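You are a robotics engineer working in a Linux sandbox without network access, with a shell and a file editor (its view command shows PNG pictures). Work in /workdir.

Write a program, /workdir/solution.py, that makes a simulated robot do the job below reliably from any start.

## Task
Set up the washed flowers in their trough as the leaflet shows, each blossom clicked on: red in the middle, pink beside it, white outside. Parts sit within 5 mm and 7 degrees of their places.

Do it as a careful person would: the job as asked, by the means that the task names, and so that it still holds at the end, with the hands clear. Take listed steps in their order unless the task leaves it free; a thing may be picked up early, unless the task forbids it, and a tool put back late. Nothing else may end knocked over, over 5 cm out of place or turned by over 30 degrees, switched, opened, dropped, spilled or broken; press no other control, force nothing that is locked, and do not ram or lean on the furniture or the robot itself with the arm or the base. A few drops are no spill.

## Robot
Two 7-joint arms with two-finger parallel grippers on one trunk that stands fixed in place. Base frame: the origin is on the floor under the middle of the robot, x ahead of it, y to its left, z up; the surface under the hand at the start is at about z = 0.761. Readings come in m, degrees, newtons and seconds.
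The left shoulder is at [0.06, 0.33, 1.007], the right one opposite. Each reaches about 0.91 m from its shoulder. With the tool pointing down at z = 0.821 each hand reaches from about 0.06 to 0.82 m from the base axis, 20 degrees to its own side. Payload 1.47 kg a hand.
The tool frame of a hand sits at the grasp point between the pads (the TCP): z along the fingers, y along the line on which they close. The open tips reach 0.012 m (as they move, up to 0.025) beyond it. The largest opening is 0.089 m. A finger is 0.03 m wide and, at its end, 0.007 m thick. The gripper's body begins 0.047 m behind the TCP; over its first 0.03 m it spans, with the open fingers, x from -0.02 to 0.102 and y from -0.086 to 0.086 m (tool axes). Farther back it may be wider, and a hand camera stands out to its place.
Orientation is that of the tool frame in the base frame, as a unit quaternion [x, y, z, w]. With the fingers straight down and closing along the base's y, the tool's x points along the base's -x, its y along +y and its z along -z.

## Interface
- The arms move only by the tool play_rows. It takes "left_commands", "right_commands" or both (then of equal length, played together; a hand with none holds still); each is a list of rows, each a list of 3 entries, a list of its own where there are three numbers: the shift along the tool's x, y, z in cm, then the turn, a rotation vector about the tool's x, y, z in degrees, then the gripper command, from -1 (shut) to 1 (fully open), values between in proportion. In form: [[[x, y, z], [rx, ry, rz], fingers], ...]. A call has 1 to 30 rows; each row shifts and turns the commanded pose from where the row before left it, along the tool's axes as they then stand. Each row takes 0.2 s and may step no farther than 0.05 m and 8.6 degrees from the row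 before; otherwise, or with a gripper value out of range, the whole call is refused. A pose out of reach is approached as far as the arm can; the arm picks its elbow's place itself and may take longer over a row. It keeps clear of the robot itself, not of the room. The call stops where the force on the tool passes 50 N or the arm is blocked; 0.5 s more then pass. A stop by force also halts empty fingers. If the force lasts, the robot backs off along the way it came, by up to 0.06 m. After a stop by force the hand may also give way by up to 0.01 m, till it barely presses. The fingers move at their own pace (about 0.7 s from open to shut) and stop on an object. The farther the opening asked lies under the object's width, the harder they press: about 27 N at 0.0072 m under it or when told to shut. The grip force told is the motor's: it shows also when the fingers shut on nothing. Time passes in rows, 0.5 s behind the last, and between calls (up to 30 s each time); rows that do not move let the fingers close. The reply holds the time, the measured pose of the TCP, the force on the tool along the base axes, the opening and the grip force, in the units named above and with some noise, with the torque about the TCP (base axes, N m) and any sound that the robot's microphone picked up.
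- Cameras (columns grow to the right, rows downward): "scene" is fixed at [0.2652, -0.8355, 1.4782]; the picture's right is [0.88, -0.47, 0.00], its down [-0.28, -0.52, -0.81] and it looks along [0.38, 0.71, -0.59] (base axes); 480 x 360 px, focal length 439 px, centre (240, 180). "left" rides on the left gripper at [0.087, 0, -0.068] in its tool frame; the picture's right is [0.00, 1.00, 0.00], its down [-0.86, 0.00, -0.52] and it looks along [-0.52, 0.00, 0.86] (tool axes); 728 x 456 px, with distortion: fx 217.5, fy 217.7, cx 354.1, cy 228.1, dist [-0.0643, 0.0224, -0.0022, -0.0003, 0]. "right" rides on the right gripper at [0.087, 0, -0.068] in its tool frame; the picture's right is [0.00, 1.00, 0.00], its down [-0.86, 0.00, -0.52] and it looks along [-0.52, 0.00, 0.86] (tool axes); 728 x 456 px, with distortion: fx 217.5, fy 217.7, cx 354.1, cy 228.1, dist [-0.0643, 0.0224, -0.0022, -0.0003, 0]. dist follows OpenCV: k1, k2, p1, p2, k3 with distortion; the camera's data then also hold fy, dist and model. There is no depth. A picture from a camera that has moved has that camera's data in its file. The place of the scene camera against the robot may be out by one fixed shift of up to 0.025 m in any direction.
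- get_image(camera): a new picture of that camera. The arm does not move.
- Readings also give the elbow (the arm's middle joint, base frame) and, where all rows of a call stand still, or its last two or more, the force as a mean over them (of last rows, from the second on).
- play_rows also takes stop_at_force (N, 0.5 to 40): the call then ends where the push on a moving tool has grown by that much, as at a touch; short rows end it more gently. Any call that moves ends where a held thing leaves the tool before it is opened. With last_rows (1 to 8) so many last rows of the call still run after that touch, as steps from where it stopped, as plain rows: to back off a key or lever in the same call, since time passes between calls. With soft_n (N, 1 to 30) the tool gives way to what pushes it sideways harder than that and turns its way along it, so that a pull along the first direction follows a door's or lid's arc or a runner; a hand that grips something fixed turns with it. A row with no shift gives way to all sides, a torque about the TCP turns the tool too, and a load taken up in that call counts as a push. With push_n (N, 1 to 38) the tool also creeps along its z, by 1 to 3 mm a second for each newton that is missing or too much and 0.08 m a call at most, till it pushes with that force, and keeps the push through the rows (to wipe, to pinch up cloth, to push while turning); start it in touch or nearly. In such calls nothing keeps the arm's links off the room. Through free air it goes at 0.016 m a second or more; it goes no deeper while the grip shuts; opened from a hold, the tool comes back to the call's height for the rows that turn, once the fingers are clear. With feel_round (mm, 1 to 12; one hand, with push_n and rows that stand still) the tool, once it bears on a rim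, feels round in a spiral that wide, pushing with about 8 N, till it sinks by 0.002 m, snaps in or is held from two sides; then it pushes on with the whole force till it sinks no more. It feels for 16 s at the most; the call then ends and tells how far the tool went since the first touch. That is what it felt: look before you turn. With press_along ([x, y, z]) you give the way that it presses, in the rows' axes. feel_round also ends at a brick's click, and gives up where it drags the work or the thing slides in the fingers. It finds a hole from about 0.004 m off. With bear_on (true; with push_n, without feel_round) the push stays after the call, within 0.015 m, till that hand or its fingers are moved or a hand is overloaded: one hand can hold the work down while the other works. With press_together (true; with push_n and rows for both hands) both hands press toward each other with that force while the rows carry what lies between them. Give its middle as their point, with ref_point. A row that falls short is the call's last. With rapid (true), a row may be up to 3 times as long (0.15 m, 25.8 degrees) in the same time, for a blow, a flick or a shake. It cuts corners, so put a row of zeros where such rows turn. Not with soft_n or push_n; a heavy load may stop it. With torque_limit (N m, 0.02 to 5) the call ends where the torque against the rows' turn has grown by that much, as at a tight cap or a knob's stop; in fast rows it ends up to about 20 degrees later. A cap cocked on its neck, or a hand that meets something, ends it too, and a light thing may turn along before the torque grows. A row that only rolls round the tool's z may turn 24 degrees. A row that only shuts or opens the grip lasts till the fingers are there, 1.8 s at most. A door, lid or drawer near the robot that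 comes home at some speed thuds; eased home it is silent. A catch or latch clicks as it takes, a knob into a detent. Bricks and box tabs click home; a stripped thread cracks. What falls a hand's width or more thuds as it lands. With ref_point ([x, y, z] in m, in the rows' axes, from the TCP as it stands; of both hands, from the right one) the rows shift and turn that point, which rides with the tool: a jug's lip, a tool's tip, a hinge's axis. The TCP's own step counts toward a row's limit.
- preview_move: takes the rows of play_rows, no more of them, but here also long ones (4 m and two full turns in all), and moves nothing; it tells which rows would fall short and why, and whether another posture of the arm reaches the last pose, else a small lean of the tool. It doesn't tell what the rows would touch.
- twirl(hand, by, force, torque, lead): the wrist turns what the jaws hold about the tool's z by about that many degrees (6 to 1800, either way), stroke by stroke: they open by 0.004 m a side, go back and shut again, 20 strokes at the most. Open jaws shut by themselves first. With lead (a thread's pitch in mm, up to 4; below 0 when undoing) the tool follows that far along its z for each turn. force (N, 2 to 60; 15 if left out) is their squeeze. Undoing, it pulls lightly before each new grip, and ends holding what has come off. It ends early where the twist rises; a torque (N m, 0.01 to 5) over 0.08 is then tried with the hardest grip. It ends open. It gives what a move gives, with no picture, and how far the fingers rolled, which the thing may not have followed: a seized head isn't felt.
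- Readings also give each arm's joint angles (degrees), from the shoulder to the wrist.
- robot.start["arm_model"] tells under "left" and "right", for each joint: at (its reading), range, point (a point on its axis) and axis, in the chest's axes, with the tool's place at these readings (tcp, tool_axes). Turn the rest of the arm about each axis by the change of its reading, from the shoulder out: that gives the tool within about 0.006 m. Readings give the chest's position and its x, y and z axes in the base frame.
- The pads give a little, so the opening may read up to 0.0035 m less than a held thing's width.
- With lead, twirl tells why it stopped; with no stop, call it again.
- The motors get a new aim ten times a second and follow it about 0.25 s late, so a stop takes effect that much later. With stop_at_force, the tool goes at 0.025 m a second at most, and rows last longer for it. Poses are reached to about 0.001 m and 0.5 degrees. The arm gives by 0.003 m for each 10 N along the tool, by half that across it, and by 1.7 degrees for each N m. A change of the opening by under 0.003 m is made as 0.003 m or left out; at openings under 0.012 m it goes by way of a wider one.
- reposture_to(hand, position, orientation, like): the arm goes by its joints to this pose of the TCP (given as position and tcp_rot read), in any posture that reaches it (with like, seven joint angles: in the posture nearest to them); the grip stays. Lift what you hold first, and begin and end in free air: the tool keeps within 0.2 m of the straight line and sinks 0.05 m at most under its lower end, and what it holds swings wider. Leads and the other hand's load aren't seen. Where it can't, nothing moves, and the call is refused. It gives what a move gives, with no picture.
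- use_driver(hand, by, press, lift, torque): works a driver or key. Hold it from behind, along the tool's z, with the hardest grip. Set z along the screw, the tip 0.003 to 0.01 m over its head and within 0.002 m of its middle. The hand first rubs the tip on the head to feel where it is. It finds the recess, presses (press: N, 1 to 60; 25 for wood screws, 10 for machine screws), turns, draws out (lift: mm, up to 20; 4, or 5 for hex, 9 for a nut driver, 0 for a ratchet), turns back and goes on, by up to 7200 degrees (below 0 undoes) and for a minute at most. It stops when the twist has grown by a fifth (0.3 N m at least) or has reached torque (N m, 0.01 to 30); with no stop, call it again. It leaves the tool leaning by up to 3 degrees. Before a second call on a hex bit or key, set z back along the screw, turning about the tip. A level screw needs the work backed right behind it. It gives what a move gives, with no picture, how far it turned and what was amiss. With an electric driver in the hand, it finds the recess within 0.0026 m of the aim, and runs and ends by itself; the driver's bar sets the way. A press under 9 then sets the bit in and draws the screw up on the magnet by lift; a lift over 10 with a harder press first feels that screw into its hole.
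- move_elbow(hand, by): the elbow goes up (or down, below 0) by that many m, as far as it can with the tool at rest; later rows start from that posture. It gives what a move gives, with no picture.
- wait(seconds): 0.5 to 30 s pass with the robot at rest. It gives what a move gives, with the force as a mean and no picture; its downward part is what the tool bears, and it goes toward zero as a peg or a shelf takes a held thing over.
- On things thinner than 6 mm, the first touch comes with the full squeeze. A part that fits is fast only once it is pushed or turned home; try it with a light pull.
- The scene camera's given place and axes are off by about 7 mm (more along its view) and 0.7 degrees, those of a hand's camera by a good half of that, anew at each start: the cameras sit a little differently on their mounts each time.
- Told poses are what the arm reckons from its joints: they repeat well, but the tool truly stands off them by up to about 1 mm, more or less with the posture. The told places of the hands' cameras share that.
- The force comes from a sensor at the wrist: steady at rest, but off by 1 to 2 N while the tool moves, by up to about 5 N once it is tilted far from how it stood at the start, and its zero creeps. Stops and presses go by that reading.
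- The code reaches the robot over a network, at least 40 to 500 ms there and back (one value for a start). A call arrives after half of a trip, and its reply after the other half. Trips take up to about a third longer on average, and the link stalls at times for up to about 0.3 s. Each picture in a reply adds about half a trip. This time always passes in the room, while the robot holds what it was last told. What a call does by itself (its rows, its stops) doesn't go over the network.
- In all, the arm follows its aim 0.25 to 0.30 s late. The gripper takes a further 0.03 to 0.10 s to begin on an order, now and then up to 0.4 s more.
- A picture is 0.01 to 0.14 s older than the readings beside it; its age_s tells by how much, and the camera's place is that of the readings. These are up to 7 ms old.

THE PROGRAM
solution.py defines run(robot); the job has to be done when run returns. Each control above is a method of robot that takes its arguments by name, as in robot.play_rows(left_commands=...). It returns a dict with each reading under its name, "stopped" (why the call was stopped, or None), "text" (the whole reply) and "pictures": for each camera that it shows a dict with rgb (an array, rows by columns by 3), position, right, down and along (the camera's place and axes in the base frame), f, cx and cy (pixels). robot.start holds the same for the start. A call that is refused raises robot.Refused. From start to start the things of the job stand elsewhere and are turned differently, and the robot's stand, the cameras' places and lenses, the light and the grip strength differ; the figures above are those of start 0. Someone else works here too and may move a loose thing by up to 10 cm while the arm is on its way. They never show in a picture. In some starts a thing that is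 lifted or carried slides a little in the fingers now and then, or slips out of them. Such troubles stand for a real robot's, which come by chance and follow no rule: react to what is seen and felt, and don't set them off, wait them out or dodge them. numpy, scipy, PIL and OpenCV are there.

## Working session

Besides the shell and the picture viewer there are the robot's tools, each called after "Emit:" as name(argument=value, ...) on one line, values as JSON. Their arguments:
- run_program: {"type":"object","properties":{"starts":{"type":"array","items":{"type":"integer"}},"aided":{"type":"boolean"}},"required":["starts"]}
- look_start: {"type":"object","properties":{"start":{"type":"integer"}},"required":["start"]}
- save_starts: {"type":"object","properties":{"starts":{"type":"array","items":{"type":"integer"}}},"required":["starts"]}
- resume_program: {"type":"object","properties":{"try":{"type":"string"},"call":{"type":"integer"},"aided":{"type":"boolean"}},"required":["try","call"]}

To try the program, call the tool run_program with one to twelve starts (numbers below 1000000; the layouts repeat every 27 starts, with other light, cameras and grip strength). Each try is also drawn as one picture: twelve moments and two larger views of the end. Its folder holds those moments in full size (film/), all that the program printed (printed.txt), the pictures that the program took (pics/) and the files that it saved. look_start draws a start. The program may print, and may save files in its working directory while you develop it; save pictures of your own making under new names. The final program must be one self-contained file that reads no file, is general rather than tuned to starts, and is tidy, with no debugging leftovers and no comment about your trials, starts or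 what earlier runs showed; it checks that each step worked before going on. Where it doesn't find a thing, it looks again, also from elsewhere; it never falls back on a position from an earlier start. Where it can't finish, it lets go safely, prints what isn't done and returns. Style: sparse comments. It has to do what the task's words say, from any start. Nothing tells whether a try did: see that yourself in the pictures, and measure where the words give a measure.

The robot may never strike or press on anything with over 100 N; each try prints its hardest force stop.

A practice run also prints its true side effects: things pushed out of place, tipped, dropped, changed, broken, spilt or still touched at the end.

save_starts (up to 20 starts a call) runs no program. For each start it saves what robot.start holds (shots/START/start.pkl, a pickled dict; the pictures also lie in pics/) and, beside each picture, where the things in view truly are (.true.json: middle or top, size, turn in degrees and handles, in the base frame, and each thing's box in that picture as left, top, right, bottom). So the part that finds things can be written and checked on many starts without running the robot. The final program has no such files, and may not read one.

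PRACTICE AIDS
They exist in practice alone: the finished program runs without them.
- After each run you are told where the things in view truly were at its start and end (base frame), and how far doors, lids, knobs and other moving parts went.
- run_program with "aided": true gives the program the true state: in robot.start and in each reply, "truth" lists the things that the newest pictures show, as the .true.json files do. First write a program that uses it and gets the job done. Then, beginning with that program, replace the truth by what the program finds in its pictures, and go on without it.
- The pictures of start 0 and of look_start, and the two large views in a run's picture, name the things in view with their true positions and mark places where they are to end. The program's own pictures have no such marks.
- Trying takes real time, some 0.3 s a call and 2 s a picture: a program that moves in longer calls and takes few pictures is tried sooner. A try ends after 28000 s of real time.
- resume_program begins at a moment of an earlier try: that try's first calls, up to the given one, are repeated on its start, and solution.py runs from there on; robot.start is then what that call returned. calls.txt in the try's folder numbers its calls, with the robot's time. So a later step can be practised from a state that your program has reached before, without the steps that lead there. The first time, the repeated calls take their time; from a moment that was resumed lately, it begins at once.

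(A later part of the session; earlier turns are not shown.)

Emit:
run_program(starts=[127,128,129,130,132,133,136,151,119,110], aided=true)

```text
start 127: the program ran to its end; ended at 953 s after 444 calls; force stops 0; side effects: none; picture: runs/015_start127/film.png
truly, at the start (base frame, m): stem holder middle [0.518, 0.086, 0.812], turned -54.0 degrees; leafy stem middle [0.527, 0.217, 0.786], turned -146.0 degrees; leafy stem middle [0.54, 0.368, 0.784], turned -33.0 degrees; leafy stem middle [0.692, 0.177, 0.784], turned 59.0 degrees; leafy stem middle [0.612, 0.118, 0.786], turned 139.0 degrees; leafy stem middle [0.74, 0.182, 0.783], turned 154.0 degrees; white blossom middle [0.757, -0.265, 0.793], turned -115.0 degrees; pink blossom middle [0.563, -0.211, 0.793], turned -65.0 degrees; red blossom middle [0.699, -0.365, 0.793], turned 14.0 degrees; pink blossom middle [0.685, -0.177, 0.793], turned -143.0 degrees; white blossom middle [0.623, -0.295, 0.793], turned -83.0 degrees; flower board middle [0.614, -0.004, 0.785], turned -83.0 degrees; flower trough middle [0.674, 0.003, 0.796], turned -83.0 degrees
truly, at the end (base frame, m): stem holder middle [0.673, 0.003, 0.818], turned -83.0 degrees; leafy stem middle [0.668, 0.047, 0.885], turned 105.0 degrees; leafy stem middle [0.673, 0.003, 0.896], turned 5.0 degrees; leafy stem middle [0.663, 0.088, 0.871], turned -124.0 degrees; leafy stem middle [0.684, -0.082, 0.871], turned -171.0 degrees; leafy stem middle [0.679, -0.041, 0.885], turned -99.0 degrees; white blossom middle [0.688, -0.119, 0.953], turned -124.0 degrees; pink blossom middle [0.665, 0.067, 0.972], turned -73.0 degrees; red blossom middle [0.673, 0.003, 0.985], turned -23.0 degrees; pink blossom middle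 [0.682, -0.061, 0.972], turned -152.0 degrees; white blossom middle [0.658, 0.124, 0.953], turned -62.0 degrees
The flowers are set up.
real 1182 cpu 102 views 112 MB 249

start 128: the program ran to its end; ended at 1023 s after 506 calls; force stops 0; side effects: none; picture: runs/015_start128/film.png
truly, at the start (base frame, m): stem holder middle [0.408, -0.216, 0.81], turned 90.0 degrees; leafy stem middle [0.543, 0.168, 0.784], turned 166.0 degrees; leafy stem middle [0.485, 0.382, 0.776], turned -72.0 degrees; leafy stem middle [0.608, 0.127, 0.783], turned 121.0 degrees; leafy stem middle [0.508, 0.049, 0.784], turned 113.0 degrees; leafy stem middle [0.505, 0.118, 0.784], turned -91.0 degrees; white blossom middle [0.556, -0.292, 0.791], turned -91.0 degrees; pink blossom middle [0.485, -0.255, 0.791], turned 166.0 degrees; red blossom middle [0.623, -0.384, 0.791], turned 177.0 degrees; pink blossom middle [0.58, -0.226, 0.791], turned 165.0 degrees; white blossom middle [0.508, -0.385, 0.791], turned 180.0 degrees; flower board middle [0.524, -0.048, 0.783], turned -89.0 degrees; flower trough middle [0.584, -0.046, 0.794], turned -89.0 degrees
truly, at the end (base frame, m): stem holder middle [0.585, -0.047, 0.816], turned 91.0 degrees; leafy stem middle [0.583, 0.039, 0.869], turned -72.0 degrees; leafy stem middle [0.584, -0.003, 0.883], turned -85.0 degrees; leafy stem middle [0.586, -0.092, 0.883], turned 84.0 degrees; leafy stem middle [0.586, -0.047, 0.894], turned 81.0 degrees; leafy stem middle [0.587, -0.133, 0.869], turned 124.0 degrees; white blossom middle [0.588, -0.17, 0.951], turned -137.0 degrees; pink blossom middle [0.583, 0.017, 0.97], turned 123.0 degrees; red blossom middle [0.586, -0.047, 0.983], turned 164.0 degrees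; pink blossom middle [0.585, -0.112, 0.97], turned -178.0 degrees; white blossom middle [0.583, 0.075, 0.95], turned 124.0 degrees; tall wardrobe door middle [0.57, 0.81, 1.025], turned to 0.0 degrees (shut 0.0, open 100.0)
truly, parts that move: tall wardrobe door turns from 0 (shut) to 100 (open) degrees: 0 at the start, 0 to 0 on the way, 0 at the end
the stem is not where it was seen. x2 The flowers are set up.
real 1212 cpu 124 views 136 MB 247

start 129: the program ran to its end; ended at 763 s after 407 calls; force stops 0; side effects: none; picture: runs/015_start129/film.png
truly, at the start (base frame, m): stem holder middle [0.443, 0.205, 0.813], turned 78.0 degrees; leafy stem middle [0.686, 0.333, 0.782], turned 157.0 degrees; leafy stem middle [0.548, 0.146, 0.787], turned 137.0 degrees; leafy stem middle [0.452, -0.085, 0.787], turned -156.0 degrees; leafy stem middle [0.546, 0.434, 0.779], turned -92.0 degrees; leafy stem middle [0.507, 0.09, 0.787], turned -2.0 degrees; white blossom middle [0.558, -0.198, 0.794], turned -144.0 degrees; pink blossom middle [0.483, -0.207, 0.794], turned -95.0 degrees; red blossom middle [0.594, -0.349, 0.794], turned 70.0 degrees; pink blossom middle [0.634, -0.179, 0.794], turned -78.0 degrees; white blossom middle [0.461, -0.326, 0.794], turned -174.0 degrees; flower trough middle [0.586, -0.005, 0.797], turned -95.0 degrees; flower board middle [0.526, 0.0, 0.786], turned -95.0 degrees
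truly, at the end (base frame, m): stem holder middle [0.585, -0.003, 0.819], turned 85.0 degrees; leafy stem middle [0.577, -0.089, 0.872], turned 45.0 degrees; leafy stem middle [0.59, 0.041, 0.886], turned -148.0 degrees; leafy stem middle [0.585, -0.003, 0.897], turned 73.0 degrees; leafy stem middle [0.593, 0.082, 0.872], turned -55.0 degrees; leafy stem middle [0.581, -0.048, 0.886], turned 89.0 degrees; white blossom middle [0.598, 0.118, 0.953], turned -2.0 degrees; pink blossom middle [0.592, 0.061, 0.973], turned -130.0 degrees; red blossom middle [0.585, -0.003, 0.986], turned 84.0 degrees; pink blossom middle [0.58, -0.068, 0.973], turned -52.0 degrees; white blossom middle [0.573, -0.125, 0.954], turned 168.0 degrees
The flowers are set up.
real 955 cpu 89 views 101 MB 244

start 130: the program ran to its end; ended at 1485 s after 698 calls; force stops 0; side effects: posy bloom4 on the floor; picture: runs/015_start130/film.png
truly, at the start (base frame, m): stem holder middle [0.496, -0.05, 0.803], turned 103.0 degrees; leafy stem middle [0.551, 0.169, 0.778], turned -67.0 degrees; leafy stem middle [0.46, 0.152, 0.773], turned 124.0 degrees; leafy stem middle [0.656, 0.146, 0.776], turned -58.0 degrees; leafy stem middle [0.562, 0.098, 0.778], turned -39.0 degrees; leafy stem middle [0.466, 0.292, 0.775], turned 57.0 degrees; white blossom middle [0.668, -0.264, 0.784], turned -86.0 degrees; pink blossom middle [0.601, -0.235, 0.784], turned -16.0 degrees; red blossom middle [0.701, -0.37, 0.784], turned 149.0 degrees; pink blossom middle [0.662, -0.185, 0.784], turned -86.0 degrees; white blossom middle [0.506, -0.298, 0.784], turned -118.0 degrees; flower board middle [0.585, -0.02, 0.776], turned -86.0 degrees; flower trough middle [0.645, -0.015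, 0.787], turned -86.0 degrees
truly, at the end (base frame, m): stem holder middle [0.646, -0.018, 0.809], turned 94.0 degrees; leafy stem middle [0.642, 0.027, 0.876], turned 95.0 degrees; leafy stem middle [0.645, -0.017, 0.887], turned 72.0 degrees; leafy stem middle [0.652, -0.103, 0.862], turned 54.0 degrees; leafy stem middle [0.648, -0.062, 0.876], turned 87.0 degrees; leafy stem middle [0.64, 0.068, 0.862], turned 61.0 degrees; white blossom middle [0.638, 0.105, 0.944], turned -51.0 degrees; pink blossom middle [0.641, 0.047, 0.963], turned -40.0 degrees; white blossom middle [-0.151, -0.317, 0.016], turned -14.0 degrees
truly, parts that move: trigger turns from 0 (shut) to 22 (open) degrees: -0 at the start, -0 to -0 on the way, -0 at the end; tall wardrobe door turns from 0 (shut) to 100 (open) degrees: 0 at the start, 0 to 0 on the way, 0 at the end
the right arm fell short. the white blossom is not where it was seen. x4 the white blossom cannot be gripped. x2 Not done: outer left white blossom, outer right white blossom.
real 1610 cpu 201 views 197 MB 249

start 132: the program ran to its end; ended at 1288 s after 691 calls; force stops 0; side effects: none; picture: runs/015_start132/film.png
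truly, at the start (base frame, m): stem holder middle [0.481, 0.083, 0.804], turned -55.0 degrees; leafy stem middle [0.588, 0.19, 0.778], turned 96.0 degrees; leafy stem middle [0.593, 0.251, 0.796], turned -97.0 degrees; leafy stem middle [0.686, 0.385, 0.773], turned 27.0 degrees; leafy stem middle [0.429, 0.266, 0.772], turned -71.0 degrees; leafy stem middle [0.471, 0.389, 0.777], turned -157.0 degrees; white blossom middle [0.644, -0.192, 0.785], turned -86.0 degrees; pink blossom middle [0.58, -0.243, 0.785], turned 141.0 degrees; red blossom middle [0.631, -0.331, 0.777], turned -150.0 degrees; pink blossom middle [0.653, -0.094, 0.785], turned 179.0 degrees; white blossom middle [0.467, -0.278, 0.785], turned 148.0 degrees; tall wardrobe door middle [0.567, 0.912, 1.019], turned to 0.0 degrees (shut 0.0, open 100.0); flower trough middle [0.621, 0.057, 0.788], turned -86.0 degrees; flower board middle [0.561, 0.053, 0.777], turned -86.0 degrees
truly, at the end (base frame, m): stem holder middle [0.622, 0.056, 0.81], turned -86.0 degrees; leafy stem middle [0.622, 0.056, 0.888], turned 38.0 degrees; leafy stem middle [0.627, -0.03, 0.863], turned 158.0 degrees; leafy stem middle [0.618, 0.1, 0.877], turned 58.0 degrees; leafy stem middle [0.615, 0.142, 0.863], turned -56.0 degrees; leafy stem middle [0.625, 0.012, 0.877], turned 75.0 degrees; white blossom middle [0.612, 0.178, 0.945], turned -8.0 degrees; pink blossom middle [0.617, 0.12, 0.964], turned 63.0 degrees; red blossom middle [0.622, 0.056, 0.977], turned -176.0 degrees; pink blossom middle [0.627, -0.008, 0.964], turned 154.0 degrees; white blossom middle [0.529, -0.272, 0.785], turned 36.0 degrees; flower board middle [0.561, 0.053, 0.777], turned -86.0 degrees
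truly, parts that move: tall wardrobe door turns from 0 (shut) to 100 (open) degrees: 0 at the start, 0 to 0 on the way, 0 at the end
the white blossom is no longer under the hand. the white blossom cannot be gripped. x5 the fingers did not get hold of the white blossom. x2 Not done: outer right white blossom.
real 1432 cpu 136 views 209 MB 250

start 133: the program ran to its end; ended at 995 s after 483 calls; force stops 1, the hardest at 52 N; side effects: none; picture: runs/015_start133/film.png
truly, at the start (base frame, m): stem holder middle [0.41, 0.015, 0.81], turned 85.0 degrees; leafy stem middle [0.386, 0.276, 0.785], turned 30.0 degrees; leafy stem middle [0.492, -0.018, 0.785], turned 2.0 degrees; leafy stem middle [0.46, 0.325, 0.784], turned 137.0 degrees; leafy stem middle [0.396, 0.166, 0.783], turned 42.0 degrees; leafy stem middle [0.509, 0.178, 0.785], turned -12.0 degrees; white blossom middle [0.582, -0.266, 0.791], turned -86.0 degrees; pink blossom middle [0.444, -0.239, 0.791], turned 129.0 degrees; red blossom middle [0.53, -0.39, 0.791], turned 63.0 degrees; pink blossom middle [0.578, -0.168, 0.791], turned -120.0 degrees; white blossom middle [0.412, -0.318, 0.791], turned 84.0 degrees; flower trough middle [0.561, -0.017, 0.795], turned -86.0 degrees; flower board middle [0.501, -0.02, 0.783], turned -86.0 degrees; microfibre cloth middle [0.79, 0.047, 0.779], its own corners [[0.73, 0.107, 0.773], [0.728, 0.097, 0.779], [0.72, 0.095, 0.784], [0.735, 0.107, 0.79]], 28% lying open; flower leaflet middle [0.833, -0.367, 0.897], turned -86.0 degrees; tray middle [0.828, 0.016, 0.777], turned -86.0 degrees
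truly, at the end (base frame, m): stem holder middle [0.562, -0.018, 0.816], turned 93.0 degrees; leafy stem middle [0.559, 0.027, 0.884], turned 67.0 degrees; leafy stem middle [0.562, -0.018, 0.894], turned 172.0 degrees; leafy stem middle [0.557, 0.068, 0.87], turned 86.0 degrees; leafy stem middle [0.564, -0.062, 0.884], turned 18.0 degrees; leafy stem middle [0.567, -0.103, 0.87], turned 84.0 degrees; white blossom middle [0.568, -0.14, 0.951], turned -100.0 degrees; pink blossom middle [0.559, 0.047, 0.971], turned 11.0 degrees; red blossom middle [0.562, -0.018, 0.984], turned 96.0 degrees; pink blossom middle [0.565, -0.082, 0.971], turned -162.0 degrees; tall wardrobe door middle [0.513, 0.838, 1.025], turned to 0.0 degrees (shut 0.0, open 100.0)
truly, parts that move: tall wardrobe door turns from 0 (shut) to 100 (open) degrees: 0 at the start, 0 to 0 on the way, 0 at the end
the left arm fell short. The flowers are set up.
real 1207 cpu 102 views 120 MB 250

start 136: the program ran to its end; ended at 1025 s after 515 calls; force stops 0; side effects: posy bloom1 on the floor; picture: runs/015_start136/film.png
truly, at the start (base frame, m): stem holder middle [0.44, 0.22, 0.812], turned 121.0 degrees; leafy stem middle [0.498, 0.442, 0.787], turned 9.0 degrees; leafy stem middle [0.364, 0.403, 0.786], turned 150.0 degrees; leafy stem middle [0.434, 0.068, 0.787], turned -35.0 degrees; leafy stem middle [0.397, 0.484, 0.787], turned 100.0 degrees; leafy stem middle [0.57, 0.27, 0.794], turned -126.0 degrees; white blossom middle [0.497, -0.122, 0.793], turned 122.0 degrees; pink blossom middle [0.393, -0.046, 0.793], turned 136.0 degrees; red blossom middle [0.55, -0.221, 0.793], turned -2.0 degrees; pink blossom middle [0.524, -0.016, 0.793], turned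 -87.0 degrees; white blossom middle [0.428, -0.152, 0.793], turned 18.0 degrees; flower board middle [0.496, 0.128, 0.785], turned -83.0 degrees; flower trough middle [0.556, 0.135, 0.797], turned -83.0 degrees
truly, at the end (base frame, m): stem holder middle [0.543, 0.077, 0.827], turned 97.0 degrees; leafy stem middle [0.485, 0.026, 0.848], turned 87.0 degrees; leafy stem middle [0.481, 0.154, 0.844], turned -100.0 degrees; leafy stem middle [0.474, 0.111, 0.848], turned 71.0 degrees; leafy stem middle [0.477, -0.006, 0.801], turned -66.0 degrees; leafy stem middle [0.469, 0.067, 0.852], turned 109.0 degrees; white blossom middle [0.491, -0.17, 0.791], turned 86.0 degrees; pink blossom middle [0.245, -0.638, 0.023], turned 114.0 degrees; red blossom middle [0.572, -0.26, 0.791], turned -2.0 degrees; pink blossom middle [0.517, -0.061, 0.791], turned -130.0 degrees; white blossom middle [0.445, -0.191, 0.791], turned 0.0 degrees; flower board middle [0.505, 0.072, 0.785], turned -83.0 degrees; flower trough middle [0.564, 0.079, 0.8], turned -83.0 degrees
truly, parts that move: trigger turns from 0 (shut) to 22 (open) degrees: -0 at the start, -0 to -0 on the way, -0 at the end
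the stem slipped out of the fingers. the stem is no longer under the hand. x6 Not done: outer right stem, middle red blossom, inner left pink blossom, inner right pink blossom, outer left white blossom, outer right white blossom.
real 1115 cpu 122 views 173 MB 247

start 151: the program ran to its end; ended at 1362 s after 765 calls; force stops 0; side effects: none; picture: runs/015_start151/film.png
truly, at the start (base frame, m): stem holder middle [0.577, -0.044, 0.814], turned 52.0 degrees; leafy stem middle [0.73, 0.064, 0.786], turned -78.0 degrees; leafy stem middle [0.536, 0.17, 0.789], turned 158.0 degrees; leafy stem middle [0.551, 0.07, 0.788], turned -84.0 degrees; leafy stem middle [0.587, 0.211, 0.789], turned 137.0 degrees; leafy stem middle [0.677, 0.115, 0.807], turned -77.0 degrees; white blossom middle [0.69, -0.353, 0.795], turned -90.0 degrees; pink blossom middle [0.611, -0.357, 0.795], turned 97.0 degrees; red blossom middle [0.657, -0.458, 0.795], turned -104.0 degrees; pink blossom middle [0.634, -0.292, 0.795], turned 92.0 degrees; white blossom middle [0.517, -0.392, 0.795], turned -35.0 degrees; tall wardrobe door middle [0.699, 0.753, 1.029], turned to 0.0 degrees (shut 0.0, open 100.0)
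truly, at the end (base frame, m): stem holder middle [0.573, -0.165, 0.797], turned -170.0 degrees; leafy stem middle [0.663, -0.205, 0.797], turned -149.0 degrees; leafy stem middle [0.624, -0.225, 0.798], turned -161.0 degrees; leafy stem middle [0.586, -0.242, 0.797], turned -171.0 degrees; leafy stem middle [0.544, -0.24, 0.797], turned -178.0 degrees; leafy stem middle [0.498, -0.232, 0.794], turned 167.0 degrees; white blossom middle [0.578, -0.077, 0.804], turned -138.0 degrees; pink blossom middle [0.543, -0.329, 0.798], turned -3.0 degrees; red blossom middle [0.602, -0.33, 0.798], turned 9.0 degrees; pink blossom middle [0.653, -0.309, 0.799], turned -159.0 degrees; white blossom middle [0.477, -0.319, 0.791], turned -14.0 degrees; flower trough middle [0.612, -0.08, 0.804], turned 2.0 degrees; tall wardrobe door middle [0.699, 0.753, 1.029], turned to 0.0 degrees (shut 0.0, open 100.0)
truly, parts that move: tall wardrobe door turns from 0 (shut) to 100 (open) degrees: 0 at the start, 0 to 0 on the way, 0 at the end
the pink blossom is not where it was seen. the right arm fell short. x2 the white blossom slipped out of the fingers. x2 the white blossom and its seat were not seen clearly. the fingers did not get hold of the white blossom. the white blossom is not where it was seen. Not done: outer left white blossom, outer right white blossom.
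real 1651 cpu 200 views 224 MB 246

start 119: the program ran to its end; ended at 2037 s after 892 calls; force stops 0; side effects: none; picture: runs/015_start119/film.png
truly, at the start (base frame, m): stem holder middle [0.601, -0.017, 0.798], turned 133.0 degrees; leafy stem middle [0.757, 0.373, 0.768], turned 32.0 degrees; leafy stem middle [0.652, 0.192, 0.773], turned -179.0 degrees; leafy stem middle [0.501, 0.332, 0.771], turned 160.0 degrees; leafy stem middle [0.556, 0.418, 0.77], turned 6.0 degrees; leafy stem middle [0.593, 0.273, 0.773], turned 5.0 degrees; white blossom middle [0.734, -0.186, 0.779], turned -84.0 degrees; pink blossom middle [0.55, -0.169, 0.779], turned 111.0 degrees; red blossom middle [0.746, -0.29, 0.779], turned 111.0 degrees; pink blossom middle [0.726, -0.106, 0.779], turned -84.0 degrees; white blossom middle [0.6, -0.284, 0.779], turned -44.0 degrees
truly, at the end (base frame, m): stem holder middle [0.704, 0.064, 0.804], turned 95.0 degrees; leafy stem middle [0.697, 0.15, 0.858], turned 40.0 degrees; leafy stem middle [0.705, 0.064, 0.882], turned 108.0 degrees; leafy stem middle [0.708, 0.02, 0.872], turned 42.0 degrees; leafy stem middle [0.7, 0.108, 0.872], turned 58.0 degrees; leafy stem middle [0.712, -0.021, 0.858], turned 60.0 degrees; white blossom middle [0.716, -0.057, 0.939], turned 14.0 degrees; pink blossom middle [0.698, 0.128, 0.959], turned 116.0 degrees; red blossom middle [0.705, 0.064, 0.972], turned 96.0 degrees; pink blossom middle [0.71, 0.0, 0.959], turned 158.0 degrees; white blossom middle [0.694, 0.186, 0.939], turned -9.0 degrees
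the stem does not stand in its tube. the stem could not be picked up. x2 the pink blossom and its seat were not seen clearly. x2 the white blossom and its seat were not seen clearly. The flowers are set up.
real 2275 cpu 295 views 252 MB 254

start 110: the program ran to its end; ended at 1052 s after 536 calls; force stops 0; side effects: none; picture: runs/015_start110/film.png
truly, at the start (base frame, m): stem holder middle [0.436, -0.087, 0.802], turned -74.0 degrees; leafy stem middle [0.501, 0.125, 0.777], turned -96.0 degrees; leafy stem middle [0.587, 0.165, 0.777], turned -164.0 degrees; leafy stem middle [0.483, 0.388, 0.769], turned -79.0 degrees; leafy stem middle [0.484, 0.083, 0.777], turned 55.0 degrees; leafy stem middle [0.494, 0.171, 0.777], turned 44.0 degrees; white blossom middle [0.653, -0.235, 0.783], turned 43.0 degrees; pink blossom middle [0.44, -0.245, 0.783], turned -92.0 degrees; red blossom middle [0.592, -0.339, 0.783], turned -88.0 degrees; pink blossom middle [0.585, -0.153, 0.783], turned 47.0 degrees; white blossom middle [0.518, -0.258, 0.783], turned -97.0 degrees; flower board middle [0.535, -0.013, 0.775], turned -88.0 degrees; flower trough middle [0.595, -0.011, 0.786], turned -88.0 degrees
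truly, at the end (base frame, m): stem holder middle [0.596, -0.011, 0.808], turned -88.0 degrees; leafy stem middle [0.598, -0.055, 0.875], turned 83.0 degrees; leafy stem middle [0.587, 0.165, 0.777], turned -164.0 degrees; leafy stem middle [0.596, -0.011, 0.886], turned -20.0 degrees; leafy stem middle [0.594, 0.075, 0.861], turned 107.0 degrees; leafy stem middle [0.595, 0.033, 0.875], turned 113.0 degrees; white blossom middle [0.653, -0.235, 0.783], turned 43.0 degrees; pink blossom middle [0.44, -0.245, 0.783], turned -92.0 degrees; red blossom middle [0.592, -0.339, 0.783], turned -88.0 degrees; pink blossom middle [0.585, -0.153, 0.783], turned 47.0 degrees; white blossom middle [0.518, -0.258, 0.783], turned -97.0 degrees
truly, parts that move: nozzle turns from 0 (shut) to 90 (open) degrees: 0 at the start, 0 to 0 on the way, 0 at the end
the fingers did not get hold of the stem. x7 Not done: outer right stem, middle red blossom, inner left pink blossom, inner right pink blossom, outer left white blossom, outer right white blossom.
real 1210 cpu 160 views 177 MB 248
```

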